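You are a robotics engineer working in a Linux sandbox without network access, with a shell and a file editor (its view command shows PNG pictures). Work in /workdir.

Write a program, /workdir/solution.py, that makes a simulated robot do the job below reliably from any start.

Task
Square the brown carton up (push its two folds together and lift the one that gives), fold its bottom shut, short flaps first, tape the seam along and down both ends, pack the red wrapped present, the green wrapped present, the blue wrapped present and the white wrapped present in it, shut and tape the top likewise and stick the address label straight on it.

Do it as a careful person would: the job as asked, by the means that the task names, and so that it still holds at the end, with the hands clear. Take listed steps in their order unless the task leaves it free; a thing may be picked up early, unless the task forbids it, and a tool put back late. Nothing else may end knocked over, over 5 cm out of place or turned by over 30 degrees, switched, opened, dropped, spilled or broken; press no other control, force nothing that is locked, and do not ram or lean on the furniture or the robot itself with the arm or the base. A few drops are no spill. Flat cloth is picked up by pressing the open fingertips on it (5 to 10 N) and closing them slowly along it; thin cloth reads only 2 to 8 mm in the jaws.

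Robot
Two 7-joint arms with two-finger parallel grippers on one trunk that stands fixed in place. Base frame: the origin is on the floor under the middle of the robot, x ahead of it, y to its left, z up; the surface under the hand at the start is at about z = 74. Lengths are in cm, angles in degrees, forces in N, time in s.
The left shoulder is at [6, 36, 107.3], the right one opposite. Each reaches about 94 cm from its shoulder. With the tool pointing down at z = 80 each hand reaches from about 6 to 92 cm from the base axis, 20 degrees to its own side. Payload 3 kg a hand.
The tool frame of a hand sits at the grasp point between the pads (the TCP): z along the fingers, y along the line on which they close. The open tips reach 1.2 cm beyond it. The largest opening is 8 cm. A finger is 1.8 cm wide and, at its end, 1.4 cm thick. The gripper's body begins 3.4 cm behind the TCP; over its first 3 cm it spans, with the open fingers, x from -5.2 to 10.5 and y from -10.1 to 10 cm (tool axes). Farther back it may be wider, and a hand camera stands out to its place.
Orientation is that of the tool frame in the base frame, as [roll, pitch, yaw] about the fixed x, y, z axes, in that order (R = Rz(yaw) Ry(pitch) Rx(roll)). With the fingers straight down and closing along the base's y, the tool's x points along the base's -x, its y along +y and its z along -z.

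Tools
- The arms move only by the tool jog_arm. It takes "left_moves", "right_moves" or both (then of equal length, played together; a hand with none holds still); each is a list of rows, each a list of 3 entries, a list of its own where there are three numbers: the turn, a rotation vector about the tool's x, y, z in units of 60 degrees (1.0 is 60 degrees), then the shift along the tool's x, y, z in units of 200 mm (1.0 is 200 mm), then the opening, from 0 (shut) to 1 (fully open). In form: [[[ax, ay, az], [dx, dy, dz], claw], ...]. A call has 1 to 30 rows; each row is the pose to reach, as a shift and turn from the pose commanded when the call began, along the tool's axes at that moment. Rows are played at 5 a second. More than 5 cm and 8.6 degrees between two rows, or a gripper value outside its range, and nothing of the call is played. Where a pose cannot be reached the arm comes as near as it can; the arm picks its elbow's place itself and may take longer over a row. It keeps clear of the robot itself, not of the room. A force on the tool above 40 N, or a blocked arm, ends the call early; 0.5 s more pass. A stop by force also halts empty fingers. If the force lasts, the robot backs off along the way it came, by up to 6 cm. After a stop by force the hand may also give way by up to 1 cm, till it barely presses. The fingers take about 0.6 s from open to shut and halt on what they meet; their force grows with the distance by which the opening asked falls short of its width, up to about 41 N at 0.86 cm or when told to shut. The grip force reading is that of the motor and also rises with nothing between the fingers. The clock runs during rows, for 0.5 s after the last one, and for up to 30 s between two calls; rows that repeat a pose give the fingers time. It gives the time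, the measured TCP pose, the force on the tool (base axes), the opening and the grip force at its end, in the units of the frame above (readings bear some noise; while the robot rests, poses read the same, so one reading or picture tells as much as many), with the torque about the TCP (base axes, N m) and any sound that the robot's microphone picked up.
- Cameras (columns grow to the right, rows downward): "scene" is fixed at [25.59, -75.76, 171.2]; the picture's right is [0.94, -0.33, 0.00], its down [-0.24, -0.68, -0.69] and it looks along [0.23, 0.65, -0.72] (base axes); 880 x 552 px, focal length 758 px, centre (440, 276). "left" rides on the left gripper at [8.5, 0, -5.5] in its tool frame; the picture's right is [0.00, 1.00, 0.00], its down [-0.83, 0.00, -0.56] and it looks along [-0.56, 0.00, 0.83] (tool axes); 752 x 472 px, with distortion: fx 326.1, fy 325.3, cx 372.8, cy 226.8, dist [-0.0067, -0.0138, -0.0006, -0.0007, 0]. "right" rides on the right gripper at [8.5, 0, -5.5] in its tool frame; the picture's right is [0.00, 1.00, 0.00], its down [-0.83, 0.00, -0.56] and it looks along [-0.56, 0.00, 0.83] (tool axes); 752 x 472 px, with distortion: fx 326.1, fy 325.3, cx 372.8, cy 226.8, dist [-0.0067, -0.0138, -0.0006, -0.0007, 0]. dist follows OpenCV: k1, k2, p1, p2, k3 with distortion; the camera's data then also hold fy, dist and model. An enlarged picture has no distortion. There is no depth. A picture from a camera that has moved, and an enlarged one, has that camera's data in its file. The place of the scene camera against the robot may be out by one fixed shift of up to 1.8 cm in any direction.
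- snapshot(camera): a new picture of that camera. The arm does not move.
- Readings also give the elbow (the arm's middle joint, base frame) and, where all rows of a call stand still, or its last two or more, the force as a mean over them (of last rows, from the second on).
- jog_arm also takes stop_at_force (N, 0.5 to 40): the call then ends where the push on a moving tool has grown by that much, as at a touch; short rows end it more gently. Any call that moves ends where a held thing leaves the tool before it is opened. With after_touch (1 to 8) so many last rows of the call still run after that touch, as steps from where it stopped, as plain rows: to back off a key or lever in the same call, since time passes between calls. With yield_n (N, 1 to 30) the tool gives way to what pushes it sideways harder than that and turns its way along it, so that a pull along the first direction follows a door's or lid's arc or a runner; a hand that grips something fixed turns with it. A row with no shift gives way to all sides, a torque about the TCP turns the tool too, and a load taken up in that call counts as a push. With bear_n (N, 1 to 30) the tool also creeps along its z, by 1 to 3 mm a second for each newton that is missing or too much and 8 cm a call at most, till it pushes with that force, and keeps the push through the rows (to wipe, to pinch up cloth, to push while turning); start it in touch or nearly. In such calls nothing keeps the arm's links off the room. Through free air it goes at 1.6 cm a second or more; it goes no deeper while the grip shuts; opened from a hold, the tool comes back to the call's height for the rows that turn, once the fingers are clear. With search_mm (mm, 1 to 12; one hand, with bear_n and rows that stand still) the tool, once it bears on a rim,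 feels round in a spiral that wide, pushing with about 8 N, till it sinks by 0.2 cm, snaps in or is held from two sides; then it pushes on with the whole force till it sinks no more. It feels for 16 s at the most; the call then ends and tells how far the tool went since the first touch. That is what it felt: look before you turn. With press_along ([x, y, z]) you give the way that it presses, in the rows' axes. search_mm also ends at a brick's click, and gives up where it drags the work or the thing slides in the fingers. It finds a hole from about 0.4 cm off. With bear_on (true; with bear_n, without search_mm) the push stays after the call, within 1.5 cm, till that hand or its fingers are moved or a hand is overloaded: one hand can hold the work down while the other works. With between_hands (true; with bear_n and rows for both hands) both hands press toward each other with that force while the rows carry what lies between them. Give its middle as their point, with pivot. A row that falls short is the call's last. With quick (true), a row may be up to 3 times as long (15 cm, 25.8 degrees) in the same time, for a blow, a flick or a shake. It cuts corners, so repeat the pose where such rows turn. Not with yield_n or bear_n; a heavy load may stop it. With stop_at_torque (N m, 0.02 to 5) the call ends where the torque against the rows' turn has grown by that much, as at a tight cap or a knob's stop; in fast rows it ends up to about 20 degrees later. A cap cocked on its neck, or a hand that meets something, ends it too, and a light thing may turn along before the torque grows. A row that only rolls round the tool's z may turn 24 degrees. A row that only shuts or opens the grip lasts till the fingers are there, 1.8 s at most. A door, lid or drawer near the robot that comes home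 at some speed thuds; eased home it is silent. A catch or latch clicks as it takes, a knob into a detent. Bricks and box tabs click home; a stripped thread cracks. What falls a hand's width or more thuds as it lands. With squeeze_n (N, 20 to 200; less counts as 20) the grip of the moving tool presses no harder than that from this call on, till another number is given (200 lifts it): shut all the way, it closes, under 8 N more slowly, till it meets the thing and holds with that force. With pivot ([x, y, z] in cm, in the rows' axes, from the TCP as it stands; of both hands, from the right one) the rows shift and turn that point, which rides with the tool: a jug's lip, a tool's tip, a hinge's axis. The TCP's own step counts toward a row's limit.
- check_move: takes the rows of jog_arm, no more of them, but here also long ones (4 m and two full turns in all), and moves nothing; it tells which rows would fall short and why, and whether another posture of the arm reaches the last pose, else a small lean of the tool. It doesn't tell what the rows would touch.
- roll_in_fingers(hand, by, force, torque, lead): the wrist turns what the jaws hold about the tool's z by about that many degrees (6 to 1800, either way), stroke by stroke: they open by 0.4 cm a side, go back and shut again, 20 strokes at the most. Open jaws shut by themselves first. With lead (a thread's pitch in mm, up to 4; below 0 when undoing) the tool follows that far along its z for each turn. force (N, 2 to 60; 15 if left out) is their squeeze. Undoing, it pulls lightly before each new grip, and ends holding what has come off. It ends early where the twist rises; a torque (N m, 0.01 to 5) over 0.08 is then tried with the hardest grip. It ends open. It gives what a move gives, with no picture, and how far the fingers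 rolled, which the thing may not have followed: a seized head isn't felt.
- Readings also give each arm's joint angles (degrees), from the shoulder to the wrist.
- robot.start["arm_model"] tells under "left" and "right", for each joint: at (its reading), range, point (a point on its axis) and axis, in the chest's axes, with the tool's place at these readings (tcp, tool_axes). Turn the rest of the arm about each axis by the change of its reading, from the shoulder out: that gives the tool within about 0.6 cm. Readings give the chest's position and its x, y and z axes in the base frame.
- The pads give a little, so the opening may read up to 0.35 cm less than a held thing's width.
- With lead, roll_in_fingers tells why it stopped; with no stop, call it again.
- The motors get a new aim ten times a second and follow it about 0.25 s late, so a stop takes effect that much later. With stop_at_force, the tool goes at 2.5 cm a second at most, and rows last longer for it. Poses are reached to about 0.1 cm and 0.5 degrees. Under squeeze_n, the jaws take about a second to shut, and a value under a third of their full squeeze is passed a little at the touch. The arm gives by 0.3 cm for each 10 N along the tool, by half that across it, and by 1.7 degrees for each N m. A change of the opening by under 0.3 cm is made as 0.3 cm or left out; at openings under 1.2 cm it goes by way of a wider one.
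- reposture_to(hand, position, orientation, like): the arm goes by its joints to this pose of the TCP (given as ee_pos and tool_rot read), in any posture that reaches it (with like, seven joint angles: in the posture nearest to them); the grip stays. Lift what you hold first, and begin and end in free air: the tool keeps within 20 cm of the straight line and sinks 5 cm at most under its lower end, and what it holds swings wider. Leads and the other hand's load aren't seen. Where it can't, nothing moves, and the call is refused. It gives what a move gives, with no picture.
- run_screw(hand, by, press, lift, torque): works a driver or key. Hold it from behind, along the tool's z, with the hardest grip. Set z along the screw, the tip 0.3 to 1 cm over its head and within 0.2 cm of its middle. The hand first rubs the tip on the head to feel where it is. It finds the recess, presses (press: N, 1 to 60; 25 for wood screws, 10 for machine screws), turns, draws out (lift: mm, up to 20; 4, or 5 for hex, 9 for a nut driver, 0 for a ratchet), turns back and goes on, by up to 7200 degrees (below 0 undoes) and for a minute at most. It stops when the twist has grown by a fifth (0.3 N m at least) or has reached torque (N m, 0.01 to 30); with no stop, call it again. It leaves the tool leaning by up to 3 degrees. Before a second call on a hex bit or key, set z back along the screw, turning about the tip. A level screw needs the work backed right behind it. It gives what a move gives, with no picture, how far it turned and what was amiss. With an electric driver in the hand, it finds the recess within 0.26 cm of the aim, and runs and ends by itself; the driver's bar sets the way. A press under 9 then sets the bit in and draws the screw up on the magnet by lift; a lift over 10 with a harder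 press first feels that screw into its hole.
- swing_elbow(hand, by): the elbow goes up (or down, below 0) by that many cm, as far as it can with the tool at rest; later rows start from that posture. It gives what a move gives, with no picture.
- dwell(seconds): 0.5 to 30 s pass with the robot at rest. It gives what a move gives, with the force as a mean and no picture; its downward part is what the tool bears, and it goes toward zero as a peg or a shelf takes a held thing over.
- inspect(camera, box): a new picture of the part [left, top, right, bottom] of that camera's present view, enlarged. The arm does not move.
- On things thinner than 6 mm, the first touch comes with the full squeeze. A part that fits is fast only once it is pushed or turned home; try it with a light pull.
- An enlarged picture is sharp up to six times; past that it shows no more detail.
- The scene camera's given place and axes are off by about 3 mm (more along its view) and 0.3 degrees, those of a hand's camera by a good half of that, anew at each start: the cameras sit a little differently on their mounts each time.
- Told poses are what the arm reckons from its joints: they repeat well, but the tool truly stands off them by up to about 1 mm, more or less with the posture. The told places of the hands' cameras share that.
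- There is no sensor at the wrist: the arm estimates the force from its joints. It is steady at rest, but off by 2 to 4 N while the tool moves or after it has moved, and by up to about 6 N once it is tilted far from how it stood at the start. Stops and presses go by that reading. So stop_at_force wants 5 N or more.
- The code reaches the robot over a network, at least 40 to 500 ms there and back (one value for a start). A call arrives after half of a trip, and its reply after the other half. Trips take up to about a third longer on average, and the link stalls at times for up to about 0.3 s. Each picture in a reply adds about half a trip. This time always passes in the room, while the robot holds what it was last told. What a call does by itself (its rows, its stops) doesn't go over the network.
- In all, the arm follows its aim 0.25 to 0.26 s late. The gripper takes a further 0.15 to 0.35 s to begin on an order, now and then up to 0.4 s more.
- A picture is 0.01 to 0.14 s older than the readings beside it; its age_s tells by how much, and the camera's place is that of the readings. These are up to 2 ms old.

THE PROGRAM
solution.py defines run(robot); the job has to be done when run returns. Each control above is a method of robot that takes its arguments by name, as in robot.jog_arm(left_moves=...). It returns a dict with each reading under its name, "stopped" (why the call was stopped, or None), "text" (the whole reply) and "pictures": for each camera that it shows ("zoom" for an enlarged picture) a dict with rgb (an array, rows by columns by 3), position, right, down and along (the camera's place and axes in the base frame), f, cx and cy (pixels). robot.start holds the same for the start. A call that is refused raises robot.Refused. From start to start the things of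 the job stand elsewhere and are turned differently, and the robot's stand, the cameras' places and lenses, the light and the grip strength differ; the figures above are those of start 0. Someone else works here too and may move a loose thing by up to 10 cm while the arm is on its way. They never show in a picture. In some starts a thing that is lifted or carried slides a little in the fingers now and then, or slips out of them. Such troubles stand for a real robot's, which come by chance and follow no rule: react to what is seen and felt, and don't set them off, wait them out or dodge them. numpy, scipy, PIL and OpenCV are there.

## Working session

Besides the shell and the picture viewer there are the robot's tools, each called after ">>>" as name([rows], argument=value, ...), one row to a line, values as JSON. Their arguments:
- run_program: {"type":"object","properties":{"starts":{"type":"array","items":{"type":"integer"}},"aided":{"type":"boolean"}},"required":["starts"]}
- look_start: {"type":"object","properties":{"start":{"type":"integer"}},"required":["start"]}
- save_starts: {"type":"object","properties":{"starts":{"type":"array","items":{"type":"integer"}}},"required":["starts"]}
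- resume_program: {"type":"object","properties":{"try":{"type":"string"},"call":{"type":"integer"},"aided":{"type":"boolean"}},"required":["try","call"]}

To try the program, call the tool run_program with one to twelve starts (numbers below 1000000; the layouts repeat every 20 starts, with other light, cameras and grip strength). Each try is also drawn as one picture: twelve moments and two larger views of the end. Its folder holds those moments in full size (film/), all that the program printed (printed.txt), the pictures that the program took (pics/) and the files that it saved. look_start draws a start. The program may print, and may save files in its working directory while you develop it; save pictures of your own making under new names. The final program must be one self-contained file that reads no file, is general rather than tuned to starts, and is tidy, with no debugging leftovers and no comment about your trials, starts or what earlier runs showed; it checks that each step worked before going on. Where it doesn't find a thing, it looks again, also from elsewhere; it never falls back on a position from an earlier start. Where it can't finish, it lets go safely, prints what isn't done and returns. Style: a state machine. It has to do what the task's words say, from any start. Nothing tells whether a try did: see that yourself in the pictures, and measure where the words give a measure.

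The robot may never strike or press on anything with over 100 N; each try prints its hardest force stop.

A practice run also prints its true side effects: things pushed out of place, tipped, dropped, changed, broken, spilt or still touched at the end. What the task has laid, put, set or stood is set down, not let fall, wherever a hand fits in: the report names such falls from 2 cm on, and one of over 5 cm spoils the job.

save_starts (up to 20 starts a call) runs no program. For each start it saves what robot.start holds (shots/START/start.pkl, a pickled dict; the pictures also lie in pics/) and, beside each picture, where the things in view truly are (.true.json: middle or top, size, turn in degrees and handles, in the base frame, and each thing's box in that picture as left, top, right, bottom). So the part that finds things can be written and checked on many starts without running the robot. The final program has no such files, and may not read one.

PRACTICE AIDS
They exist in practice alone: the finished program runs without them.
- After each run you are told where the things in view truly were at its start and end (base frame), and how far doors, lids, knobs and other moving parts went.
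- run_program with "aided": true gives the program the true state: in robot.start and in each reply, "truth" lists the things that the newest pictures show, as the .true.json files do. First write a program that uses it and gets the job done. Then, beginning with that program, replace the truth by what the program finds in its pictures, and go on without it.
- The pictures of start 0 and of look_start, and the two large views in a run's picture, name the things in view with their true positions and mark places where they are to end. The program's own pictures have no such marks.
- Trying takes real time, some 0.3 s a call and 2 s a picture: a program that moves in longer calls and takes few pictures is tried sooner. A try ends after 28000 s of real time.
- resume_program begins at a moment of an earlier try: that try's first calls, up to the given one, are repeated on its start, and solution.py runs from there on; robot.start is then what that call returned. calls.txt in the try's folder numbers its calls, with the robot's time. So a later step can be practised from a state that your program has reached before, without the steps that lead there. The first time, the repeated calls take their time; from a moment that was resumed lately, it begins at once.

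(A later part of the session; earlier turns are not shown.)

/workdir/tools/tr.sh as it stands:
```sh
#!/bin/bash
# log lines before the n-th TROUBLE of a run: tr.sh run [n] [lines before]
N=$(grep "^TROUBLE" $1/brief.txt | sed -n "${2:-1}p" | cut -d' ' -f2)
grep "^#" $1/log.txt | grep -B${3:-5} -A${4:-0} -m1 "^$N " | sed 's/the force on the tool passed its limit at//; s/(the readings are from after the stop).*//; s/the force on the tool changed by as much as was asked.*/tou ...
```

>>> run_program(starts=[192,194,195,196,197,201,242,246,248,251,258,259], aided=true)

```text
start 192: the program ran to its end; ended at 907 s after 462 calls; force stops 0; side effects: none; picture: runs/074_start192/film.png
truly, at the start (base frame, cm): brown carton middle [59.6, -0.8, 74.2], turned -111.0 degrees; wrapped present middle [58.5, 28.6, 76.5], turned -162.0 degrees; brown carton inside top [55.4, 0.8, 81.8], turned -111.0 degrees; wrapped present middle [48.9, 26.0, 76.7], turned -169.0 degrees; wrapped present middle [56.3, 36.7, 76.2], turned -167.0 degrees; wrapped present middle [46.7, 34.1, 76.4], turned -160.0 degrees; address label middle [70.4, 19.5, 81.5], turned -90.0 degrees; brown carton back wall middle [54.3, -14.8, 75.1], turned to 178.0 degrees (shut 90.0, open 0.0); brown carton back top flap middle [62.6, -17.9, 75.1], turned to 0.0 degrees (shut 90.0, open 0.0); brown carton right wall middle [53.0, -18.1, 74.4], turned to 2.0 degrees (shut 90.0, open 0.0); brown carton back bottom flap middle [46.0, -11.6, 75.1], turned to 0.0 degrees (shut 90.0, open 0.0); brown carton left wall middle [60.8, 2.5, 74.8], turned to 2.0 degrees (shut 90.0, open 0.0); brown carton right top flap middle [61.0, -21.1, 74.4], turned to -0.0 degrees (shut 90.0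, open 0.0); brown carton right bottom flap middle [45.1, -15.1, 74.4], turned to -0.0 degrees (shut 90.0, open 0.0); brown carton front top flap middle [67.9, -3.9, 74.2], turned to 0.0 degrees (shut 90.0, open 0.0); brown carton front bottom flap middle [51.3, 2.4, 74.2], turned to 0.0 degrees (shut 90.0, open 0.0)
truly, at the end (base frame, cm): brown carton middle [53.8, 9.4, 79.2], turned 6.0 degrees; address label middle [54.1, 5.4, 84.5], turned -84.0 degrees; brown carton left top flap middle [47.6, 1.2, 83.9], turned to 90.0 degrees (shut 90.0, open 0.0); brown carton back top flap middle [55.6, -2.0, 84.3], turned to 90.2 degrees (shut 90.0, open 0.0); brown carton front top flap middle [54.2, 5.6, 84.3], turned to 90.3 degrees (shut 90.0, open 0.0); brown carton left wall middle [43.8, 0.6, 79.2], turned to 87.4 degrees (shut 90.0, open 0.0); brown carton right top flap middle [62.2, 2.4, 83.9], turned to 90.0 degrees (shut 90.0, open 0.0); brown carton back wall middle [56.0, -5.8, 79.2], turned to 92.6 degrees (shut 90.0, open 0.0); present board middle [52.6, 31.4, 74.4], turned -165.0 degrees; brown carton right wall middle [66.0, 3.0, 79.2], turned to 87.4 degrees (shut 90.0, open 0.0)
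truly, parts that move: brown carton back wall turns from 90 (shut) to 0 (open) degrees: 178 at the start, 45.1 to 178 on the way, 92.6 at the end; brown carton back top flap turns from 90 (shut) to 0 (open) degrees: 0 at the start, -125.3 to 90.3 on the way, 90.2 at the end; brown carton right wall turns from 90 (shut) to 0 (open) degrees: 2 at the start, 2 to 134.9 on the way, 87.4 at the end; brown carton back bottom flap turns from 90 (shut) to 0 (open) degrees: 0 at the start, -16 to 90.3 on the way, 90 at the end; brown carton left wall turns from 90 (shut) to 0 (open) degrees: 2 at the start, 2 to 134.9 on the way, 87.4 at the end; brown carton right top flap turns from 90 (shut) to 0 (open) degrees: -0 at the start, -0 to 117.8 on the way, 90 at the end; brown carton right bottom flap turns from 90 (shut) to 0 (open) degrees: -0 at the start, -0 to 122.5 on the way, 89.7 at the end; brown carton front top flap turns from 90 (shut) to 0 (open) degrees: 0 at the start, -126.2 to 90.3 on the way, 90.3 at the end
tape: the tape did not stick to the wall
All done.

start 194: the program ran to its end; ended at 805 s after 401 calls; force stops 0; side effects: none; picture: runs/074_start194/film.png
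truly, at the start (base frame, cm): brown carton middle [54.5, -5.8, 74.2], turned -65.0 degrees; wrapped present middle [42.8, 34.8, 76.5], turned 37.0 degrees; brown carton inside top [50.5, -7.7, 81.8], turned -65.0 degrees; wrapped present middle [51.1, 40.4, 76.7], turned 30.0 degrees; wrapped present middle [47.5, 27.8, 76.2], turned 32.0 degrees; wrapped present middle [55.8, 33.4, 76.4], turned 39.0 degrees; address label middle [72.1, 29.7, 81.5], turned -89.0 degrees; present board middle [49.3, 34.1, 74.4], turned 34.0 degrees; brown carton left bottom flap middle [45.3, -6.3, 74.8], turned to 0.0 degrees (shut 90.0, open 0.0); brown carton front bottom flap middle [46.5, -9.6, 74.2], turned to 0.0 degrees (shut 90.0, open 0.0); brown carton left wall middle [53.0, -2.7, 74.8], turned to 2.0 degrees (shut 90.0, open 0.0); brown carton left top flap middle [60.7, 1.0, 74.8], turned to 0.0 degrees (shut 90.0, open 0.0); brown carton back bottom flap middle [52.9, -23.2, 75.1], turned to 0.0 degrees (shut 90.0, open 0.0); brown carton front top flap middle [62.5, -2.0, 74.2], turned to 0.0 degrees (shut 90.0, open 0.0); brown carton back wall middle [60.9, -19.4, 75.1], turned to 178.0 degrees (shut 90.0, open 0.0); label feeder middle [74.7, 29.7, 77.7], turned -89.0 degrees
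truly, at the end (base frame, cm): brown carton middle [53.0, 13.9, 79.2], turned 7.0 degrees; address label middle [53.4, 9.8, 84.5], turned -84.0 degrees; brown carton left top flap middle [46.9, 5.5, 83.9], turned to 90.0 degrees (shut 90.0, open 0.0); brown carton back top flap middle [55.0, 2.5, 84.3], turned to 90.1 degrees (shut 90.0, open 0.0); brown carton front top flap middle [53.4, 10.1, 84.3], turned to 90.3 degrees (shut 90.0, open 0.0); brown carton left wall middle [43.1, 4.9, 79.2], turned to 87.5 degrees (shut 90.0, open 0.0); brown carton right top flap middle [61.5, 7.0, 83.9], turned to 90.0 degrees (shut 90.0, open 0.0); brown carton back wall middle [55.4, -1.3, 79.2], turned to 92.5 degrees (shut 90.0, open 0.0); present board middle [49.3, 34.1, 74.4], turned 34.0 degrees
truly, parts that move: brown carton left bottom flap turns from 90 (shut) to 0 (open) degrees: 0 at the start, 0 to 120.2 on the way, 89.7 at the end; brown carton front bottom flap turns from 90 (shut) to 0 (open) degrees: 0 at the start, -3.4 to 90.3 on the way, 90 at the end; brown carton left wall turns from 90 (shut) to 0 (open) degrees: 2 at the start, 2 to 134.6 on the way, 87.5 at the end; brown carton left top flap turns from 90 (shut) to 0 (open) degrees: 0 at the start, -0.7 to 118.2 on the way, 90 at the end; brown carton back bottom flap turns from 90 (shut) to 0 (open) degrees: 0 at the start, -18.2 to 90.3 on the way, 90 at the end; brown carton front top flap turns from 90 (shut) to 0 (open) degrees: 0 at the start, -126.1 to 90.3 on the way, 90.3 at the end; brown carton back wall turns from 90 (shut) to 0 (open) degrees: 178 at the start, 45.4 to 178 on the way, 92.5 at the end; brown carton right bottom flap turns from 90 (shut) to 0 (open) degrees: -0 at the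 start, -0 to 119.3 on the way, 89.7 at the end
All done.

start 195: the program ran to its end; ended at 763 s after 389 calls; force stops 0; side effects: none; picture: runs/074_start195/film.png
truly, at the start (base frame, cm): brown carton middle [51.2, -1.4, 74.2], turned -86.0 degrees; wrapped present middle [43.1, 30.4, 76.5], turned -36.0 degrees; brown carton inside top [46.7, -1.7, 81.8], turned -86.0 degrees; wrapped present middle [50.8, 24.1, 76.7], turned -43.0 degrees; wrapped present middle [37.8, 23.9, 76.2], turned -41.0 degrees; wrapped present middle [45.5, 17.6, 76.4], turned -34.0 degrees; address label middle [66.8, 27.5, 81.5], turned -85.0 degrees; brown carton back top flap middle [61.0, -15.8, 75.1], turned to 0.0 degrees (shut 90.0, open 0.0); brown carton right top flap middle [60.9, -19.3, 74.4], turned to -0.0 degrees (shut 90.0, open 0.0); carton leaflet middle [84.7, -5.1, 87.3], turned -74.0 degrees; brown carton back wall middle [52.2, -16.4, 75.1], turned to 178.0 degrees (shut 90.0, open 0.0); brown carton right wall middle [52.4, -19.9, 74.4], turned to 2.0 degrees (shut 90.0, open 0.0); brown carton front top flap middle [60.0, -0.8, 74.2], turned to 0.0 degrees (shut 90.0, open 0.0); present board middle [44.3, 24.0, 74.4], turned -39.0 degrees; red tape gun middle [50.7, -34.9, 76.9], turned 5.0 degrees; brown carton left top flap middle [59.4, 2.7, 74.8], turned to 0.0 degrees (shut 90.0, open 0.0)
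truly, at the end (base frame, cm): brown carton middle [44.8, -5.9, 79.2], turned 28.0 degrees; address label middle [46.7, -9.4, 84.5], turned -62.0 degrees; brown carton front top flap middle [46.6, -9.2, 84.3], turned to 90.2 degrees (shut 90.0, open 0.0); brown carton left top flap middle [42.1, -15.8, 83.9], turned to 89.9 degrees (shut 90.0, open 0.0); brown carton back top flap middle [50.8, -15.8, 84.3], turned to 90.2 degrees (shut 90.0, open 0.0); brown carton right top flap middle [55.3, -9.2, 83.9], turned to 89.9 degrees (shut 90.0, open 0.0); brown carton left wall middle [38.8, -17.7, 79.2], turned to 87.4 degrees (shut 90.0, open 0.0); brown carton right wall middle [58.6, -7.3, 79.2], turned to 87.4 degrees (shut 90.0, open 0.0); brown carton back wall middle [52.5, -19.2, 79.2], turned to 92.6 degrees (shut 90.0, open 0.0); present board middle [44.3, 24.0, 74.4], turned -39.0 degrees; brown carton back bottom flap middle [50.8, -15.8, 74.2], turned to 90.0 degrees (shut 90.0, open 0.0)
truly, parts that move: brown carton back top flap turns from 90 (shut) to 0 (open) degrees: 0 at the start, -124.2 to 90.3 on the way, 90.2 at the end; brown carton right top flap turns from 90 (shut) to 0 (open) degrees: -0 at the start, -0 to 121 on the way, 89.9 at the end; brown carton back wall turns from 90 (shut) to 0 (open) degrees: 178 at the start, 45.9 to 178 on the way, 92.6 at the end; brown carton right wall turns from 90 (shut) to 0 (open) degrees: 2 at the start, 2 to 134.1 on the way, 87.4 at the end; brown carton front top flap turns from 90 (shut) to 0 (open) degrees: 0 at the start, -127.3 to 90.3 on the way, 90.2 at the end; brown carton left top flap turns from 90 (shut) to 0 (open) degrees: 0 at the start, -0.1 to 119.3 on the way, 89.9 at the end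; brown carton left wall turns from 90 (shut) to 0 (open) degrees: 2 at the start, 2 to 134.1 on the way, 87.4 at the end; brown carton right bottom flap turns from 90 (shut) to 0 (open) degrees: -0 at the start, -0 to 118.4 on the way, 89.7 at the end
All done.

start 196: the program ran to its end; ended at 943 s after 432 calls; force stops 0; side effects: none; picture: runs/074_start196/film.png
truly, at the start (base frame, cm): brown carton middle [54.8, -0.2, 74.2], turned -108.0 degrees; wrapped present middle [52.1, 27.2, 76.5], turned -132.0 degrees; brown carton inside top [50.6, 1.1, 81.8], turned -108.0 degrees; wrapped present middle [45.0, 20.2, 76.7], turned -139.0 degrees; wrapped present middle [46.2, 33.2, 76.2], turned -137.0 degrees; wrapped present middle [39.1, 26.1, 76.4], turned -130.0 degrees; address label middle [65.6, 25.5, 81.5], turned -95.0 degrees; brown carton left wall middle [55.9, 3.1, 74.8], turned to 2.0 degrees (shut 90.0, open 0.0); brown carton left top flap middle [64.0, 0.6, 74.8], turned to 0.0 degrees (shut 90.0, open 0.0); brown carton front top flap middle [63.3, -2.9, 74.2], turned to 0.0 degrees (shut 90.0, open 0.0); brown carton back wall middle [50.3, -14.5, 75.1], turned to 178.0 degrees (shut 90.0, open 0.0); brown carton left bottom flap middle [47.8, 5.7, 74.8], turned to 0.0 degrees (shut 90.0, open 0.0); brown carton back top flap middle [58.8, -17.2, 75.1], turned to 0.0 degrees (shut 90.0, open 0.0); brown carton front bottom flap middle [46.4, 2.5, 74.2], turned to 0.0 degrees (shut 90.0, open 0.0); brown carton right wall middle [49.2, -17.9, 74.4], turned to 2.0 degrees (shut 90.0, open 0.0); brown carton back bottom flap middle [41.8, -11.8, 75.1], turned to 0.0 degrees (shut 90.0, open 0.0)
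truly, at the end (base frame, cm): brown carton middle [47.4, -10.5, 79.2], turned 22.0 degrees; address label middle [48.8, -14.3, 84.5], turned -66.0 degrees; brown carton front top flap middle [48.9, -14.1, 84.3], turned to 90.3 degrees (shut 90.0, open 0.0); brown carton left top flap middle [43.8, -20.2, 83.9], turned to 90.0 degrees (shut 90.0, open 0.0); brown carton right top flap middle [57.5, -14.8, 83.9], turned to 90.0 degrees (shut 90.0, open 0.0); brown carton back top flap middle [52.4, -20.9, 84.3], turned to 90.2 degrees (shut 90.0, open 0.0); brown carton left wall middle [40.3, -21.8, 79.2], turned to 87.4 degrees (shut 90.0, open 0.0); present board middle [45.6, 26.7, 74.4], turned -135.0 degrees; brown carton right wall middle [61.0, -13.2, 79.2], turned to 87.4 degrees (shut 90.0, open 0.0); brown carton back wall middle [53.9, -24.5, 79.2], turned to 92.6 degrees (shut 90.0, open 0.0)
truly, parts that move: brown carton left wall turns from 90 (shut) to 0 (open) degrees: 2 at the start, 2 to 134.9 on the way, 87.4 at the end; brown carton left top flap turns from 90 (shut) to 0 (open) degrees: 0 at the start, 0 to 117.9 on the way, 90 at the end; brown carton front top flap turns from 90 (shut) to 0 (open) degrees: 0 at the start, -125.8 to 90.3 on the way, 90.3 at the end; brown carton back wall turns from 90 (shut) to 0 (open) degrees: 178 at the start, 45.1 to 178 on the way, 92.6 at the end; brown carton left bottom flap turns from 90 (shut) to 0 (open) degrees: 0 at the start, 0 to 118.9 on the way, 89.7 at the end; brown carton back top flap turns from 90 (shut) to 0 (open) degrees: 0 at the start, -125.1 to 90.3 on the way, 90.2 at the end; brown carton front bottom flap turns from 90 (shut) to 0 (open) degrees: 0 at the start, -5.4 to 90.3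 on the way, 90 at the end; brown carton right wall turns from 90 (shut) to 0 (open) degrees: 2 at the start, 2 to 134.9 on the way, 87.4 at the end
All done.

start 197: the program ran to its end; ended at 763 s after 412 calls; force stops 0; side effects: pressed on wallx+ with the arm or base; picture: runs/074_start197/film.png
truly, at the start (base frame, cm): brown carton middle [45.2, -5.4, 74.2], turned -79.0 degrees; wrapped present middle [30.7, 26.0, 76.5], turned 63.0 degrees; brown carton inside top [40.8, -6.2, 81.8], turned -79.0 degrees; wrapped present middle [35.6, 34.7, 76.7], turned 56.0 degrees; wrapped present middle [38.0, 21.9, 76.2], turned 58.0 degrees; wrapped present middle [42.9, 30.6, 76.4], turned 65.0 degrees; address label middle [59.6, 28.8, 81.5], turned -80.0 degrees; present board middle [36.8, 28.3, 74.4], turned 60.0 degrees; label feeder middle [62.1, 29.2, 77.7], turned -80.0 degrees; brown carton left wall middle [44.5, -1.9, 74.8], turned to 2.0 degrees (shut 90.0, open 0.0); brown carton left bottom flap middle [36.2, -3.5, 74.8], turned to 0.0 degrees (shut 90.0, open 0.0); brown carton front bottom flap middle [36.5, -7.1, 74.2], turned to 0.0 degrees (shut 90.0, open 0.0); brown carton left top flap middle [52.9, -0.3, 74.8], turned to 0.0 degrees (shut 90.0, open 0.0); brown carton front top flap middle [53.9, -3.7, 74.2], turned to 0.0 degrees (shut 90.0, open 0.0); brown carton back wall middle [48.1, -20.1, 75.1], turned to 178.0 degrees (shut 90.0, open 0.0); brown carton back bottom flap middle [39.3, -21.8, 75.1], turned to 0.0 degrees (shut 90.0, open 0.0)
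truly, at the end (base frame, cm): brown carton middle [47.9, -5.3, 79.2], turned 20.0 degrees; wrapped present middle [30.7, 26.0, 76.5], turned 63.0 degrees; brown carton inside top [50.6, -12.5, 74.8], turned 20.0 degrees; wrapped present middle [35.6, 34.7, 76.7], turned 56.0 degrees; wrapped present middle [38.0, 21.9, 76.2], turned 58.0 degrees; wrapped present middle [42.9, 30.6, 76.4], turned 65.0 degrees; address label middle [59.6, 28.8, 81.5], turned -80.0 degrees; present board middle [36.8, 28.3, 74.4], turned 60.0 degrees; brown carton back top flap middle [55.0, -22.7, 86.0], turned to -64.0 degrees (shut 90.0, open 0.0); brown carton left top flap middle [40.3, -16.3, 87.7], turned to -0.7 degrees (shut 90.0, open 0.0); red tape gun middle [42.3, -40.3, 76.9], turned 12.0 degrees; brown carton front top flap middle [46.7, -2.0, 85.9], turned to -64.5 degrees (shut 90.0, open 0.0); label feeder middle [62.1, 29.2, 77.7], turned -80.0 degrees; brown carton back wall middle [53.8, -19.5, 79.2], turned to 92.6 degrees (shut 90.0, open 0.0); brown carton left wall middle [40.4, -16.3, 79.2], turned to 87.4 degrees (shut 90.0, open 0.0); brown carton right top flap middle [61.3, -8.5, 87.7], turned to 1.3 degrees (shut 90.0, open 0.0)
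truly, parts that move: brown carton left wall turns from 90 (shut) to 0 (open) degrees: 2 at the start, 2 to 134.9 on the way, 87.4 at the end; brown carton left bottom flap turns from 90 (shut) to 0 (open) degrees: 0 at the start, 0 to 119 on the way, 89.9 at the end; brown carton front bottom flap turns from 90 (shut) to 0 (open) degrees: 0 at the start, -3.5 to 90.3 on the way, 90.2 at the end; brown carton left top flap turns from 90 (shut) to 0 (open) degrees: 0 at the start, -0.7 to 0 on the way, -0.7 at the end; brown carton front top flap turns from 90 (shut) to 0 (open) degrees: 0 at the start, -126.1 to 3.8 on the way, -64.5 at the end; brown carton back wall turns from 90 (shut) to 0 (open) degrees: 178 at the start, 45.1 to 178 on the way, 92.6 at the end; brown carton back bottom flap turns from 90 (shut) to 0 (open) degrees: 0 at the start, -16.8 to 90.3 on the way, 90 at the end; brown carton right wall turns from 90 (shut) to 0 (open) degrees: 2 at the start, 2 to 134.9 on the way, 87.4 at the end
check_taped: the tape does not reach far down both ends
tape: stopped in row 17 (right hand): the held thing left the tool
fetch_gun: the tape gun had to be moved
pack: stopped in row 2 (left hand): the arm was blocked (forearm on something outside)
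pack: stopped in row 2 (left hand): the arm was blocked (forearm on something outside)
pack: stopped in row 2 (left hand): the arm was blocked (forearm on something outside)
pack: stopped in row 2 (left hand): the arm was blocked (forearm on something outside)
pack: stopped in row 2 (left hand): the arm was blocked (forearm on something outside)
pack: stopped in row 2 (left hand): the arm was blocked (forearm on something outside)
pack: stopped in row 2 (left hand): the arm was blocked (forearm on something outside)
pack: stopped in row 2 (left hand): the arm was blocked (forearm on something outside)
pack: stopped in row 2 (left hand): the arm was blocked (forearm on something outside)
Not done: pack the red present, pack the green present, pack the blue present, pack the white present, fold the top, tape the top, stick the label on

start 201: the program ran to its end; ended at 1078 s after 488 calls; force stops 0; side effects: none; picture: runs/074_start201/film.png
truly, at the start (base frame, cm): brown carton middle [53.0, -2.3, 74.2], turned -99.0 degrees; wrapped present middle [45.2, 17.6, 76.5], turned 143.0 degrees; brown carton inside top [48.6, -1.6, 81.8], turned -99.0 degrees; wrapped present middle [37.6, 24.0, 76.7], turned 136.0 degrees; wrapped present middle [50.6, 24.0, 76.2], turned 138.0 degrees; wrapped present middle [43.0, 30.4, 76.4], turned 145.0 degrees; address label middle [64.3, 25.5, 81.5], turned -106.0 degrees; present board middle [44.1, 24.0, 74.4], turned 140.0 degrees; label feeder middle [66.8, 24.8, 77.7], turned -106.0 degrees; brown carton back wall middle [50.6, -17.1, 75.1], turned to 178.0 degrees (shut 90.0, open 0.0); brown carton back top flap middle [59.4, -18.5, 75.1], turned to 0.0 degrees (shut 90.0, open 0.0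); brown carton right wall middle [50.0, -20.6, 74.4], turned to 2.0 degrees (shut 90.0, open 0.0); brown carton back bottom flap middle [41.9, -15.7, 75.1], turned to 0.0 degrees (shut 90.0, open 0.0); brown carton right top flap middle [58.4, -22.0, 74.4], turned to -0.0 degrees (shut 90.0, open 0.0); brown carton left wall middle [53.6, 1.1, 74.8], turned to 2.0 degrees (shut 90.0, open 0.0); brown carton front top flap middle [61.8, -3.8, 74.2], turned to 0.0 degrees (shut 90.0, open 0.0)
truly, at the end (base frame, cm): brown carton middle [41.0, -3.4, 79.2], turned 28.0 degrees; address label middle [43.8, -6.9, 84.5], turned -65.0 degrees; brown carton front top flap middle [42.7, -6.8, 84.3], turned to 90.1 degrees (shut 90.0, open 0.0); brown carton back top flap middle [46.9, -13.4, 84.3], turned to 90.1 degrees (shut 90.0, open 0.0); brown carton right top flap middle [51.4, -6.8, 83.9], turned to 89.8 degrees (shut 90.0, open 0.0); brown carton left top flap middle [38.2, -13.4, 83.9], turned to 89.8 degrees (shut 90.0, open 0.0); brown carton right wall middle [54.7, -4.9, 79.2], turned to 87.4 degrees (shut 90.0, open 0.0); brown carton left wall middle [34.9, -15.3, 79.2], turned to 87.4 degrees (shut 90.0, open 0.0); brown carton back wall middle [48.6, -16.8, 79.3], turned to 92.6 degrees (shut 90.0, open 0.0); present board middle [44.1, 24.2, 74.4], turned 140.0 degrees
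truly, parts that move: brown carton back wall turns from 90 (shut) to 0 (open) degrees: 178 at the start, 45 to 178 on the way, 92.6 at the end; brown carton back top flap turns from 90 (shut) to 0 (open) degrees: 0 at the start, -124.7 to 90.3 on the way, 90.1 at the end; brown carton right wall turns from 90 (shut) to 0 (open) degrees: 2 at the start, 2 to 135 on the way, 87.4 at the end; brown carton back bottom flap turns from 90 (shut) to 0 (open) degrees: 0 at the start, -23.9 to 90.3 on the way, 89.9 at the end; brown carton right top flap turns from 90 (shut) to 0 (open) degrees: -0 at the start, -0 to 118.9 on the way, 89.8 at the end; brown carton left wall turns from 90 (shut) to 0 (open) degrees: 2 at the start, 2 to 135 on the way, 87.4 at the end; brown carton front top flap turns from 90 (shut) to 0 (open) degrees: 0 at the start, -125 to 90.3 on the way, 90.1 at the end; brown carton right bottom flap turns from 90 (shut) to 0 (open) degrees: -0 at the start, -0 to 122.2 on the way, 89.7 at the end
regrip_label: the label is not on the carton
All done.

start 242: the program ran to its end; ended at 789 s after 380 calls; force stops 0; side effects: none; picture: runs/074_start242/film.png
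truly, at the start (base frame, cm): brown carton middle [52.7, -1.7, 74.2], turned -85.0 degrees; wrapped present middle [42.3, 19.2, 76.5], turned 93.0 degrees; brown carton inside top [48.3, -2.1, 81.8], turned -85.0 degrees; wrapped present middle [42.3, 29.2, 76.7], turned 86.0 degrees; wrapped present middle [50.7, 19.1, 76.2], turned 88.0 degrees; wrapped present middle [50.7, 29.1, 76.4], turned 95.0 degrees; address label middle [73.4, 28.8, 81.5], turned -113.0 degrees; present board middle [46.5, 24.1, 74.4], turned 90.0 degrees; brown carton back wall middle [54.1, -16.6, 75.1], turned to 178.0 degrees (shut 90.0, open 0.0); brown carton back bottom flap middle [45.2, -17.4, 75.1], turned to 0.0 degrees (shut 90.0, open 0.0); brown carton right wall middle [54.4, -20.2, 74.4], turned to 2.0 degrees (shut 90.0, open 0.0); brown carton right bottom flap middle [45.9, -20.9, 74.4], turned to -0.0 degrees (shut 90.0, open 0.0); brown carton back top flap middle [62.9, -15.9, 75.1], turned to 0.0 degrees (shut 90.0, open 0.0); brown carton right top flap middle [62.8, -19.4, 74.4], turned to -0.0 degrees (shut 90.0, open 0.0); brown carton front bottom flap middle [43.9, -2.5, 74.2], turned to 0.0 degrees (shut 90.0, open 0.0); brown carton left wall middle [52.4, 1.8, 74.8], turned to 2.0 degrees (shut 90.0, open 0.0)
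truly, at the end (base frame, cm): brown carton middle [56.6, 5.8, 79.2], turned 1.0 degrees; address label middle [56.4, 1.9, 84.5], turned -89.0 degrees; brown carton left top flap middle [49.6, -1.8, 83.9], turned to 89.9 degrees (shut 90.0, open 0.0); brown carton back top flap middle [57.4, -5.7, 84.3], turned to 90.2 degrees (shut 90.0, open 0.0); brown carton front top flap middle [56.6, 2.0, 84.3], turned to 90.3 degrees (shut 90.0, open 0.0); brown carton left wall middle [45.8, -2.0, 79.2], turned to 87.4 degrees (shut 90.0, open 0.0); brown carton right top flap middle [64.4, -1.9, 83.9], turned to 89.9 degrees (shut 90.0, open 0.0); brown carton back wall middle [57.4, -9.5, 79.2], turned to 92.6 degrees (shut 90.0, open 0.0); present board middle [46.5, 24.1, 74.4], turned 90.0 degrees
truly, parts that move: brown carton back wall turns from 90 (shut) to 0 (open) degrees: 178 at the start, 45.1 to 178 on the way, 92.6 at the end; brown carton back bottom flap turns from 90 (shut) to 0 (open) degrees: 0 at the start, -14 to 90.3 on the way, 90 at the end; brown carton right wall turns from 90 (shut) to 0 (open) degrees: 2 at the start, 2 to 134.9 on the way, 87.4 at the end; brown carton right bottom flap turns from 90 (shut) to 0 (open) degrees: -0 at the start, -0 to 119.4 on the way, 89.7 at the end; brown carton back top flap turns from 90 (shut) to 0 (open) degrees: 0 at the start, -124.9 to 90.3 on the way, 90.2 at the end; brown carton right top flap turns from 90 (shut) to 0 (open) degrees: -0 at the start, -0 to 119.1 on the way, 89.9 at the end; brown carton front bottom flap turns from 90 (shut) to 0 (open) degrees: 0 at the start, -4.7 to 90.3 on the way, 90 at the end; brown carton left wall turns from 90 (shut) to 0 (open) degrees: 2 at the start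, 2 to 134.9 on the way, 87.4 at the end
All done.

start 246: the program ran to its end; ended at 758 s after 401 calls; force stops 0; side effects: none; picture: runs/074_start246/film.png
truly, at the start (base frame, cm): brown carton middle [47.6, -9.4, 74.2], turned -63.0 degrees; wrapped present middle [37.7, 16.4, 76.5], turned 97.0 degrees; brown carton inside top [43.7, -11.5, 81.8], turned -63.0 degrees; wrapped present middle [37.0, 26.4, 76.7], turned 90.0 degrees; wrapped present middle [46.1, 17.1, 76.2], turned 92.0 degrees; wrapped present middle [45.3, 27.0, 76.4], turned 99.0 degrees; address label middle [65.1, 25.2, 81.5], turned -78.0 degrees; brown carton back wall middle [54.5, -22.7, 75.1], turned to 178.0 degrees (shut 90.0, open 0.0); brown carton back top flap middle [62.4, -18.6, 75.1], turned to 0.0 degrees (shut 90.0, open 0.0); brown carton back bottom flap middle [46.7, -26.8, 75.1], turned to 0.0 degrees (shut 90.0, open 0.0); brown carton right bottom flap middle [48.6, -29.7, 74.4], turned to -0.0 degrees (shut 90.0, open 0.0); brown carton front top flap middle [55.5, -5.3, 74.2], turned to 0.0 degrees (shut 90.0, open 0.0); brown carton left top flap middle [53.5, -2.4, 74.8], turned to 0.0 degrees (shut 90.0, open 0.0); brown carton left wall middle [46.0, -6.3, 74.8], turned to 2.0 degrees (shut 90.0, open 0.0); present board middle [41.5, 21.7, 74.4], turned 94.0 degrees; brown carton front bottom flap middle [39.8, -13.5, 74.2], turned to 0.0 degrees (shut 90.0, open 0.0)
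truly, at the end (base frame, cm): brown carton middle [50.7, -15.2, 79.2], turned 12.0 degrees; address label middle [51.5, -19.3, 84.5], turned -78.0 degrees; brown carton front top flap middle [51.5, -18.9, 84.3], turned to 90.1 degrees (shut 90.0, open 0.0); brown carton left top flap middle [45.4, -24.0, 83.9], turned to 89.8 degrees (shut 90.0, open 0.0); brown carton back top flap middle [53.8, -26.3, 84.3], turned to 90.1 degrees (shut 90.0, open 0.0); brown carton right top flap middle [59.9, -21.2, 83.9], turned to 89.8 degrees (shut 90.0, open 0.0); present board middle [41.5, 21.7, 74.4], turned 94.0 degrees; brown carton left wall middle [41.7, -25.0, 79.2], turned to 87.4 degrees (shut 90.0, open 0.0)
truly, parts that move: brown carton back wall turns from 90 (shut) to 0 (open) degrees: 178 at the start, 45.6 to 178 on the way, 92.6 at the end; brown carton back top flap turns from 90 (shut) to 0 (open) degrees: 0 at the start, -124.8 to 90.3 on the way, 90.1 at the end; brown carton back bottom flap turns from 90 (shut) to 0 (open) degrees: 0 at the start, -15.2 to 90.3 on the way, 90 at the end; brown carton right bottom flap turns from 90 (shut) to 0 (open) degrees: -0 at the start, -0 to 120.6 on the way, 89.7 at the end; brown carton front top flap turns from 90 (shut) to 0 (open) degrees: 0 at the start, -125.1 to 90.3 on the way, 90.1 at the end; brown carton left top flap turns from 90 (shut) to 0 (open) degrees: 0 at the start, -0.9 to 118.7 on the way, 89.8 at the end; brown carton left wall turns from 90 (shut) to 0 (open) degrees: 2 at the start, 2 to 134.4 on the way, 87.4 at the end; brown carton front bottom flap turns from 90 (shut) to 0 (open) degrees: 0 at the start, -3.9 to 90.3 on the way, 90 at the end
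All done.

start 248: the program ran to its end; ended at 789 s after 410 calls; force stops 0; side effects: none; picture: runs/074_start248/film.png
truly, at the start (base frame, cm): brown carton middle [51.9, -9.2, 74.2], turned -114.0 degrees; wrapped present middle [37.4, 21.9, 76.5], turned 6.0 degrees; brown carton inside top [47.9, -7.4, 81.8], turned -114.0 degrees; wrapped present middle [47.4, 22.4, 76.7], turned -1.0 degrees; wrapped present middle [37.8, 13.5, 76.2], turned 1.0 degrees; wrapped present middle [47.8, 14.0, 76.4], turned 8.0 degrees; address label middle [65.8, 24.2, 81.5], turned -72.0 degrees; label feeder middle [68.3, 25.0, 77.7], turned -72.0 degrees; brown carton back top flap middle [53.9, -26.5, 75.1], turned to 0.0 degrees (shut 90.0, open 0.0); brown carton front top flap middle [60.0, -12.9, 74.2], turned to 0.0 degrees (shut 90.0, open 0.0); brown carton back wall middle [45.8, -22.9, 75.1], turned to 178.0 degrees (shut 90.0, open 0.0); brown carton left top flap middle [61.1, -9.5, 74.8], turned to 0.0 degrees (shut 90.0, open 0.0); brown carton right top flap middle [52.1, -29.6, 74.4], turned to -0.0 degrees (shut 90.0, open 0.0); brown carton left wall middle [53.4, -6.0, 74.8], turned to 2.0 degrees (shut 90.0, open 0.0); brown carton right wall middle [44.3, -26.1, 74.4], turned to 2.0 degrees (shut 90.0, open 0.0); carton leaflet middle [82.5, -14.8, 87.3], turned -77.0 degrees
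truly, at the end (base frame, cm): brown carton middle [49.2, -14.8, 79.2], turned 12.0 degrees; address label middle [50.0, -18.7, 84.5], turned -78.0 degrees; brown carton front top flap middle [50.0, -18.5, 84.3], turned to 90.3 degrees (shut 90.0, open 0.0); brown carton left top flap middle [43.8, -23.7, 83.9], turned to 90.0 degrees (shut 90.0, open 0.0); brown carton right top flap middle [58.2, -20.8, 83.9], turned to 90.0 degrees (shut 90.0, open 0.0); brown carton back top flap middle [52.0, -26.0, 84.3], turned to 90.1 degrees (shut 90.0, open 0.0); brown carton left wall middle [40.1, -24.6, 79.2], turned to 88.2 degrees (shut 90.0, open 0.0); present board middle [42.6, 18.0, 74.4], turned 3.0 degrees; brown carton right wall middle [61.9, -19.9, 79.2], turned to 88.2 degrees (shut 90.0, open 0.0)
truly, parts that move: brown carton back top flap turns from 90 (shut) to 0 (open) degrees: 0 at the start, -126.5 to 90.3 on the way, 90.1 at the end; brown carton front top flap turns from 90 (shut) to 0 (open) degrees: 0 at the start, -127.2 to 90.3 on the way, 90.3 at the end; brown carton back wall turns from 90 (shut) to 0 (open) degrees: 178 at the start, 45.5 to 178 on the way, 91.8 at the end; brown carton left top flap turns from 90 (shut) to 0 (open) degrees: 0 at the start, -0.8 to 120.1 on the way, 90 at the end; brown carton right top flap turns from 90 (shut) to 0 (open) degrees: -0 at the start, -0 to 118.4 on the way, 90 at the end; brown carton left wall turns from 90 (shut) to 0 (open) degrees: 2 at the start, 2 to 134.5 on the way, 88.2 at the end; brown carton right wall turns from 90 (shut) to 0 (open) degrees: 2 at the start, 2 to 134.5 on the way, 88.2 at the end; brown carton back bottom flap turns from 90 (shut) to 0 (open) degrees: 0 at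 the start, -15.5 to 90.3 on the way, 90 at the end
All done.

start 251: the program ran to its end; ended at 864 s after 423 calls; force stops 0; side effects: none; picture: runs/074_start251/film.png
truly, at the start (base frame, cm): brown carton middle [57.1, -8.1, 74.2], turned -91.0 degrees; wrapped present middle [46.5, 19.7, 76.5], turned 93.0 degrees; brown carton inside top [52.7, -8.0, 81.8], turned -91.0 degrees; wrapped present middle [46.6, 29.7, 76.7], turned 86.0 degrees; wrapped present middle [54.9, 19.6, 76.2], turned 88.0 degrees; wrapped present middle [55.0, 29.6, 76.4], turned 95.0 degrees; address label middle [66.6, 20.1, 81.5], turned -94.0 degrees; brown carton back wall middle [56.9, -23.1, 75.1], turned to 178.0 degrees (shut 90.0, open 0.0); brown carton back bottom flap middle [48.0, -22.9, 75.1], turned to 0.0 degrees (shut 90.0, open 0.0); brown carton right bottom flap middle [48.3, -26.4, 74.4], turned to -0.0 degrees (shut 90.0, open 0.0); brown carton back top flap middle [65.8, -23.2, 75.1], turned to 0.0 degrees (shut 90.0, open 0.0); brown carton front bottom flap middle [48.3, -7.9, 74.2], turned to 0.0 degrees (shut 90.0, open 0.0); present board middle [50.8, 24.7, 74.4], turned 90.0 degrees; brown carton left wall middle [57.2, -4.6, 74.8], turned to 2.0 degrees (shut 90.0, open 0.0); brown carton left bottom flap middle [48.7, -4.4, 74.8], turned to 0.0 degrees (shut 90.0, open 0.0); brown carton front top flap middle [66.0, -8.3, 74.2], turned to 0.0 degrees (shut 90.0, open 0.0)
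truly, at the end (base frame, cm): brown carton middle [47.1, -11.8, 79.2], turned 19.0 degrees; address label middle [48.3, -15.4, 84.5], turned -71.0 degrees; brown carton front top flap middle [48.4, -15.4, 84.3], turned to 90.3 degrees (shut 90.0, open 0.0); brown carton left top flap middle [42.9, -21.2, 83.9], turned to 90.0 degrees (shut 90.0, open 0.0); brown carton right top flap middle [57.0, -16.7, 83.9], turned to 90.0 degrees (shut 90.0, open 0.0); brown carton back top flap middle [51.5, -22.5, 84.3], turned to 90.0 degrees (shut 90.0, open 0.0); brown carton left wall middle [39.4, -22.7, 79.2], turned to 87.4 degrees (shut 90.0, open 0.0); present board middle [50.8, 24.7, 74.4], turned 90.0 degrees; brown carton right wall middle [60.5, -15.3, 79.2], turned to 87.4 degrees (shut 90.0, open 0.0); brown carton back wall middle [52.8, -26.1, 79.2], turned to 92.6 degrees (shut 90.0, open 0.0)
truly, parts that move: brown carton back wall turns from 90 (shut) to 0 (open) degrees: 178 at the start, 45.3 to 178 on the way, 92.6 at the end; brown carton back bottom flap turns from 90 (shut) to 0 (open) degrees: 0 at the start, -18 to 90.3 on the way, 90 at the end; brown carton right bottom flap turns from 90 (shut) to 0 (open) degrees: -0 at the start, -0 to 118.4 on the way, 89.7 at the end; brown carton back top flap turns from 90 (shut) to 0 (open) degrees: 0 at the start, -125.2 to 90.3 on the way, 90 at the end; brown carton front bottom flap turns from 90 (shut) to 0 (open) degrees: 0 at the start, -3 to 90.3 on the way, 90 at the end; brown carton left wall turns from 90 (shut) to 0 (open) degrees: 2 at the start, 2 to 134.7 on the way, 87.4 at the end; brown carton left bottom flap turns from 90 (shut) to 0 (open) degrees: 0 at the start, 0 to 120.8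 on the way, 89.7 at the end; brown carton front top flap turns from 90 (shut) to 0 (open) degrees: 0 at the start, -126 to 90.3 on the way, 90.3 at the end
pack: stopped in row 7 (left hand): the held thing left the tool
All done.

start 258: the program ran to its end; ended at 943 s after 503 calls; force stops 0; side effects: none; picture: runs/074_start258/film.png
truly, at the start (base frame, cm): brown carton middle [51.5, -1.0, 74.2], turned -90.0 degrees; wrapped present middle [41.5, 24.4, 76.5], turned 91.0 degrees; brown carton inside top [47.0, -1.0, 81.8], turned -90.0 degrees; wrapped present middle [41.9, 34.4, 76.7], turned 84.0 degrees; wrapped present middle [49.9, 24.2, 76.2], turned 86.0 degrees; wrapped present middle [50.3, 34.2, 76.4], turned 93.0 degrees; address label middle [65.4, 24.5, 81.5], turned -90.0 degrees; brown carton left top flap middle [60.0, 2.5, 74.8], turned to 0.0 degrees (shut 90.0, open 0.0); brown carton front top flap middle [60.4, -1.0, 74.2], turned to 0.0 degrees (shut 90.0, open 0.0); brown carton left wall middle [51.5, 2.5, 74.8], turned to 2.0 degrees (shut 90.0, open 0.0); brown carton back top flap middle [60.4, -16.0, 75.1], turned to 0.0 degrees (shut 90.0, open 0.0); brown carton back wall middle [51.5, -16.0, 75.1], turned to 178.0 degrees (shut 90.0, open 0.0); brown carton left bottom flap middle [43.0, 2.5, 74.8], turned to 0.0 degrees (shut 90.0, open 0.0); brown carton right top flap middle [60.0, -19.5, 74.4], turned to -0.0 degrees (shut 90.0, open 0.0); brown carton front bottom flap middle [42.6, -1.0, 74.2], turned to 0.0 degrees (shut 90.0, open 0.0); brown carton right wall middle [51.5, -19.5, 74.4], turned to 2.0 degrees (shut 90.0, open 0.0)
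truly, at the end (base frame, cm): brown carton middle [51.8, 11.1, 79.2], turned 1.0 degrees; address label middle [52.8, 8.0, 84.5], turned -83.0 degrees; brown carton left top flap middle [44.9, 3.4, 83.9], turned to 89.7 degrees (shut 90.0, open 0.0); brown carton back top flap middle [52.7, -0.4, 84.3], turned to 90.0 degrees (shut 90.0, open 0.0); brown carton front top flap middle [51.9, 7.3, 84.3], turned to 90.0 degrees (shut 90.0, open 0.0); brown carton right top flap middle [59.7, 3.4, 83.9], turned to 89.7 degrees (shut 90.0, open 0.0); brown carton left wall middle [41.1, 3.2, 79.3], turned to 87.4 degrees (shut 90.0, open 0.0); brown carton back wall middle [52.8, -4.2, 79.3], turned to 92.6 degrees (shut 90.0, open 0.0); present board middle [45.9, 29.3, 74.4], turned 88.0 degrees; brown carton right wall middle [63.5, 3.7, 79.3], turned to 87.4 degrees (shut 90.0, open 0.0); brown carton back bottom flap middle [52.7, -0.4, 74.2], turned to 89.9 degrees (shut 90.0, open 0.0)
truly, parts that move: brown carton left top flap turns from 90 (shut) to 0 (open) degrees: 0 at the start, 0 to 118.4 on the way, 89.7 at the end; brown carton front top flap turns from 90 (shut) to 0 (open) degrees: 0 at the start, -127 to 90.3 on the way, 90 at the end; brown carton left wall turns from 90 (shut) to 0 (open) degrees: 2 at the start, 2 to 135 on the way, 87.4 at the end; brown carton back top flap turns from 90 (shut) to 0 (open) degrees: 0 at the start, -125.3 to 90.3 on the way, 90 at the end; brown carton back wall turns from 90 (shut) to 0 (open) degrees: 178 at the start, 45 to 178 on the way, 92.6 at the end; brown carton left bottom flap turns from 90 (shut) to 0 (open) degrees: 0 at the start, 0 to 118 on the way, 89.7 at the end; brown carton right top flap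 turns from 90 (shut) to 0 (open) degrees: -0 at the start, -0 to 118.5 on the way, 89.7 at the end; brown carton front bottom flap turns from 90 (shut) to 0 (open) degrees: 0 at the start, -3.8 to 90.3 on the way, 89.9 at the end
regrip_label: the label is not on the carton
regrip_label: the label is not on the carton
regrip_label: the label is not on the carton
All done.

start 259: the program ran to its end; ended at 1016 s after 520 calls; force stops 0; side effects: none; picture: runs/074_start259/film.png
truly, at the start (base frame, cm): brown carton middle [54.8, -0.8, 74.2], turned -91.0 degrees; wrapped present middle [42.2, 24.0, 76.5], turned 131.0 degrees; brown carton inside top [50.3, -0.7, 81.8], turned -91.0 degrees; wrapped present middle [36.0, 31.9, 76.7], turned 124.0 degrees; wrapped present middle [48.8, 29.2, 76.2], turned 126.0 degrees; wrapped present middle [42.6, 37.1, 76.4], turned 133.0 degrees; address label middle [67.4, 21.2, 81.5], turned -101.0 degrees; present board middle [42.4, 30.6, 74.4], turned 128.0 degrees; brown carton back bottom flap middle [45.5, -15.6, 75.1], turned to 0.0 degrees (shut 90.0, open 0.0); brown carton front bottom flap middle [45.9, -0.6, 74.2], turned to 0.0 degrees (shut 90.0, open 0.0); brown carton left bottom flap middle [46.4, 2.9, 74.8], turned to 0.0 degrees (shut 90.0, open 0.0); brown carton back wall middle [54.4, -15.8, 75.1], turned to 178.0 degrees (shut 90.0, open 0.0); brown carton left wall middle [54.8, 2.7, 74.8], turned to 2.0 degrees (shut 90.0, open 0.0); brown carton right bottom flap middle [45.9, -19.1, 74.4], turned to -0.0 degrees (shut 90.0, open 0.0); brown carton right wall middle [54.3, -19.3, 74.4], turned to 2.0 degrees (shut 90.0, open 0.0); brown carton back top flap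 middle [63.3, -16.0, 75.1], turned to 0.0 degrees (shut 90.0, open 0.0)
truly, at the end (base frame, cm): brown carton middle [50.0, 11.1, 79.2], turned 1.0 degrees; address label middle [49.7, 7.0, 84.5], turned -89.0 degrees; brown carton left top flap middle [43.0, 3.5, 83.9], turned to 89.9 degrees (shut 90.0, open 0.0); brown carton back top flap middle [50.8, -0.4, 84.3], turned to 90.2 degrees (shut 90.0, open 0.0); brown carton front top flap middle [50.1, 7.3, 84.3], turned to 90.2 degrees (shut 90.0, open 0.0); brown carton right top flap middle [57.8, 3.4, 83.9], turned to 89.9 degrees (shut 90.0, open 0.0); brown carton left wall middle [39.2, 3.3, 79.2], turned to 87.4 degrees (shut 90.0, open 0.0); brown carton back wall middle [50.8, -4.2, 79.2], turned to 92.6 degrees (shut 90.0, open 0.0); present board middle [42.4, 30.6, 74.4], turned 128.0 degrees; brown carton right wall middle [61.6, 3.6, 79.2], turned to 87.4 degrees (shut 90.0, open 0.0)
truly, parts that move: brown carton back bottom flap turns from 90 (shut) to 0 (open) degrees: 0 at the start, -10.7 to 90.3 on the way, 90 at the end; brown carton front bottom flap turns from 90 (shut) to 0 (open) degrees: 0 at the start, -5.8 to 90.3 on the way, 90 at the end; brown carton left bottom flap turns from 90 (shut) to 0 (open) degrees: 0 at the start, 0 to 116.3 on the way, 89.7 at the end; brown carton back wall turns from 90 (shut) to 0 (open) degrees: 178 at the start, 45 to 178 on the way, 92.6 at the end; brown carton left wall turns from 90 (shut) to 0 (open) degrees: 2 at the start, 2 to 135 on the way, 87.4 at the end; brown carton right bottom flap turns from 90 (shut) to 0 (open) degrees: -0 at the start, -0 to 123.5 on the way, 89.7 at the end; brown carton right wall turns from 90 (shut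) to 0 (open) degrees: 2 at the start, 2 to 135 on the way, 87.4 at the end; brown carton back top flap turns from 90 (shut) to 0 (open) degrees: 0 at the start, -125.1 to 90.3 on the way, 90.2 at the end
check_taped: the tape does not reach far down both ends
check_taped: the tape does not reach far down both ends
All done.
```

```bash
cd /workdir; grep -v "carton \[" runs/074_start197/brief.txt | cut -c1-200 | sed -n '8,70p'; tools/tr.sh runs/074_start197 4 8 2
```

```text
#24 ['square:1395'] l[-2,19,9] r[3,-20,-2]
>stand_up #28 t60 
 #32 find_lying_carton  [48.4,1.3,-82.1,64.3] [48.5,1.1,74.2]-82.0 th65
>fold_short_flaps #44 t90 
>fold_long_flaps #65 t132 
#81 gap 2.1 box-f1
#87 gap 1.5 box-box
#88 gap 1.3 
#90 gap 1.8 
>hold_flaps_shut #93 t188 
>take_gun #98 t197 
>tape #105 t213 
>check_taped #135 t292 
TROUBLE #139 check_taped the tape does not reach far down both ends
>look_again #139 t298 
>hold_flaps_shut #142 t300 
>take_gun #147 t309 
>tape #154 t324 
#155 ['carry_gun:1668', 'run_tape:1684'] stopped in row 17 (right hand): the held thing left the tool; the commanded pose is now the measured one
TROUBLE #155 tape stopped in row 17 (right hand): the held thing left the tool
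>look_again #161 t341 
>fetch_gun #161 t341 
 #182 fallen [53.8,-30.6,76.1] x[0.97,-0.24,-0.03] z[0.02,-0.05,1.0] true ([53.9, -30.7, 76.9], -14.0, 0) [174, 178, 182] 2s
TROUBLE #187 fetch_gun the tape gun had to be moved
>look_again #189 t398 
>fetch_gun #189 t398 
 #206 fallen [43.5,-41.5,76.2] x[0.97,-0.24,0.0] z[-0.01,-0.02,1.0] true ([43.6, -41.6, 76.9], -14.0, 0) [198, 202, 206] 2s
>look_again #206 t420 
>hold_flaps_shut #212 t430 
>take_gun #217 t440 
>tape #224 t455 
>check_taped #256 t532 
>turn_over #260 t537 
>open_long_flaps #276 t573 
>pack #283 t587 
#287 swing ['reach_for:1813'] y46 [31,-50,-4,174,-22,58,-77] None
#287 ['reach_for:1813', 'pack:1881'] left hand out of reach, approached as far as the arm can:row 1
#288 ['reach_for:1813', 'pack:1881'] stopped in row 2 (left hand): the arm was blocked (forearm on something outside); the commanded pose is now the measured one
TROUBLE #288 pack stopped in row 2 (left hand): the arm was blocked (forearm on something outside)
>look_again #288 t597 
#289 swing ['views_across:1294'] y50 [38,-50,-13,174,-29,60,-72] None
#289 ['views_across:1294', 'measure:1302'] left hand out of reach, approached as far as the arm can:row 1
#291 swing ['views_across:1294'] y48 [41,-44,-11,168,-25,59,-66] None
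#291 ['views_across:1294', 'measure:1302'] left hand out of reach, approached as far as the arm can:row 1
#293 swing ['views_across:1294'] y44 [43,-33,-9,157,-17,60,-56] None
#293 ['views_across:1294', 'measure:1302'] left hand out of reach, approached as far as the arm can:row 1
>pack #298 t606 
#301 swing ['reach_for:1813'] y46 [42,-38,-10,162,-20,60,-61] None
#301 ['reach_for:1813', 'pack:1881'] left hand out of reach, approached as far as the arm can:row 1
#303 swing ['reach_for:1813'] y49 [38,-50,-13,173,-28,60,-72] None
#303 ['reach_for:1813', 'pack:1881'] left hand out of reach, approached as far as the arm can:row 1
#304 ['reach_for:1813', 'pack:1881'] stopped in row 2 (left hand): the arm was blocked (forearm on something outside); the commanded pose is now the measured one
TROUBLE #304 pack stopped in row 2 (left hand): the arm was blocked (forearm on something outside)
>look_again #304 t619 
#305 swing ['views_across:1294'] y50 [40,-48,-16,174,-32,59,-69] None
#305 ['views_across:1294', 'measure:1302'] left hand out of reach, approached as far as the arm can:row 1
#307 swing ['views_across:1294'] y48 [43,-43,-14,168,-28,58,-64] None
#307 ['views_across:1294', 'measure:1302'] left hand out of reach, approached as far as the arm can:row 1
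#309 swing ['views_across:1294'] y44 [46,-32,-11,157,-19,60,-55] None
#309 ['views_across:1294', 'measure:1302'] left hand out of reach, approached as far as the arm can:row 1
>pack #314 t629 
#317 swing ['reach_for:1813'] y47 [44,-38,-12,162,-22,61,-59] None
#317 ['reach_for:1813', 'pack:1881'] left hand out of reach, approached as far as the arm can:row 1
#280 t585  open_long_flaps:1757 | l[47.0,-1.7,89.6] F[1,0,-1] o0.0 g23 q[33,14,9,132,5,25,-33] | r[54.7,-23.2,89.5] F[0,0,-2] o0.0 g25 q[30,10,-17,135,21,39,-114]
#281 t587  views_across:1294 measure:1302 | l[45.4,-0.6,112.0] F[1,1,0] o8.0 g0 q[32,-4,11,115,1,68,-23] | r[45.3,-24.2,112.0] F[0,1,-2] o8.0 g0 q[24,-26,-7,138,-3,68,-46]
#282 snapshot left views_across:1296 measure:1302
#283 snapshot right views_across:1296 measure:1302
#284 t590  stand_by:1311 pack:1877 | r[45.4,-40.3,112.0] F[1,3,-2] o8.0 g0 q[17,-31,-20,140,-11,70,-62]
#285 t593  reach_for:1813 pack:1881 | l[34.0,21.9,101.6] F[0,-1,-1] o8.0 g0 q[33,-38,0,163,-14,59,-66]
#286 t594  reach_for:1813 pack:1881 | l[31.3,27.5,99.0] F[0,-1,0] o8.0 g0 q[31,-50,-4,174,-22,58,-78]
#287 t595 swi reach_for:1813 pack:1881 | l[31.3,27.5,99.0] F[0,-1,0] o8.0 g0 q[31,-50,-4,174,-22,58,-77] left hand :row 1
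#288 t597  reach_for:1813 pack:1881 | l[31.2,27.4,98.5] F[-1,1,0] o8.0 g0 q[36,-50,-11,174,-28,59,-72] stopped in row 2 (left hand): the arm was blocked (forearm on something outside); the commanded pose is now the measured one
#289 t598 swi views_across:1294 measure:1302 | l[31.1,27.6,98.6] F[-1,0,-2] o8.0 g0 q[38,-50,-13,174,-29,60,-72] left hand :row 1
#290 t599  views_across:1294 measure:1302 | l[32.6,24.7,99.9] F[0,0,1] o8.0 g0 q[41,-44,-11,168,-25,59,-66] | r[45.4,-38.7,111.9] F[-1,0,1] o8.0 g0 q[18,-31,-19,140,-10,70,-60]
```

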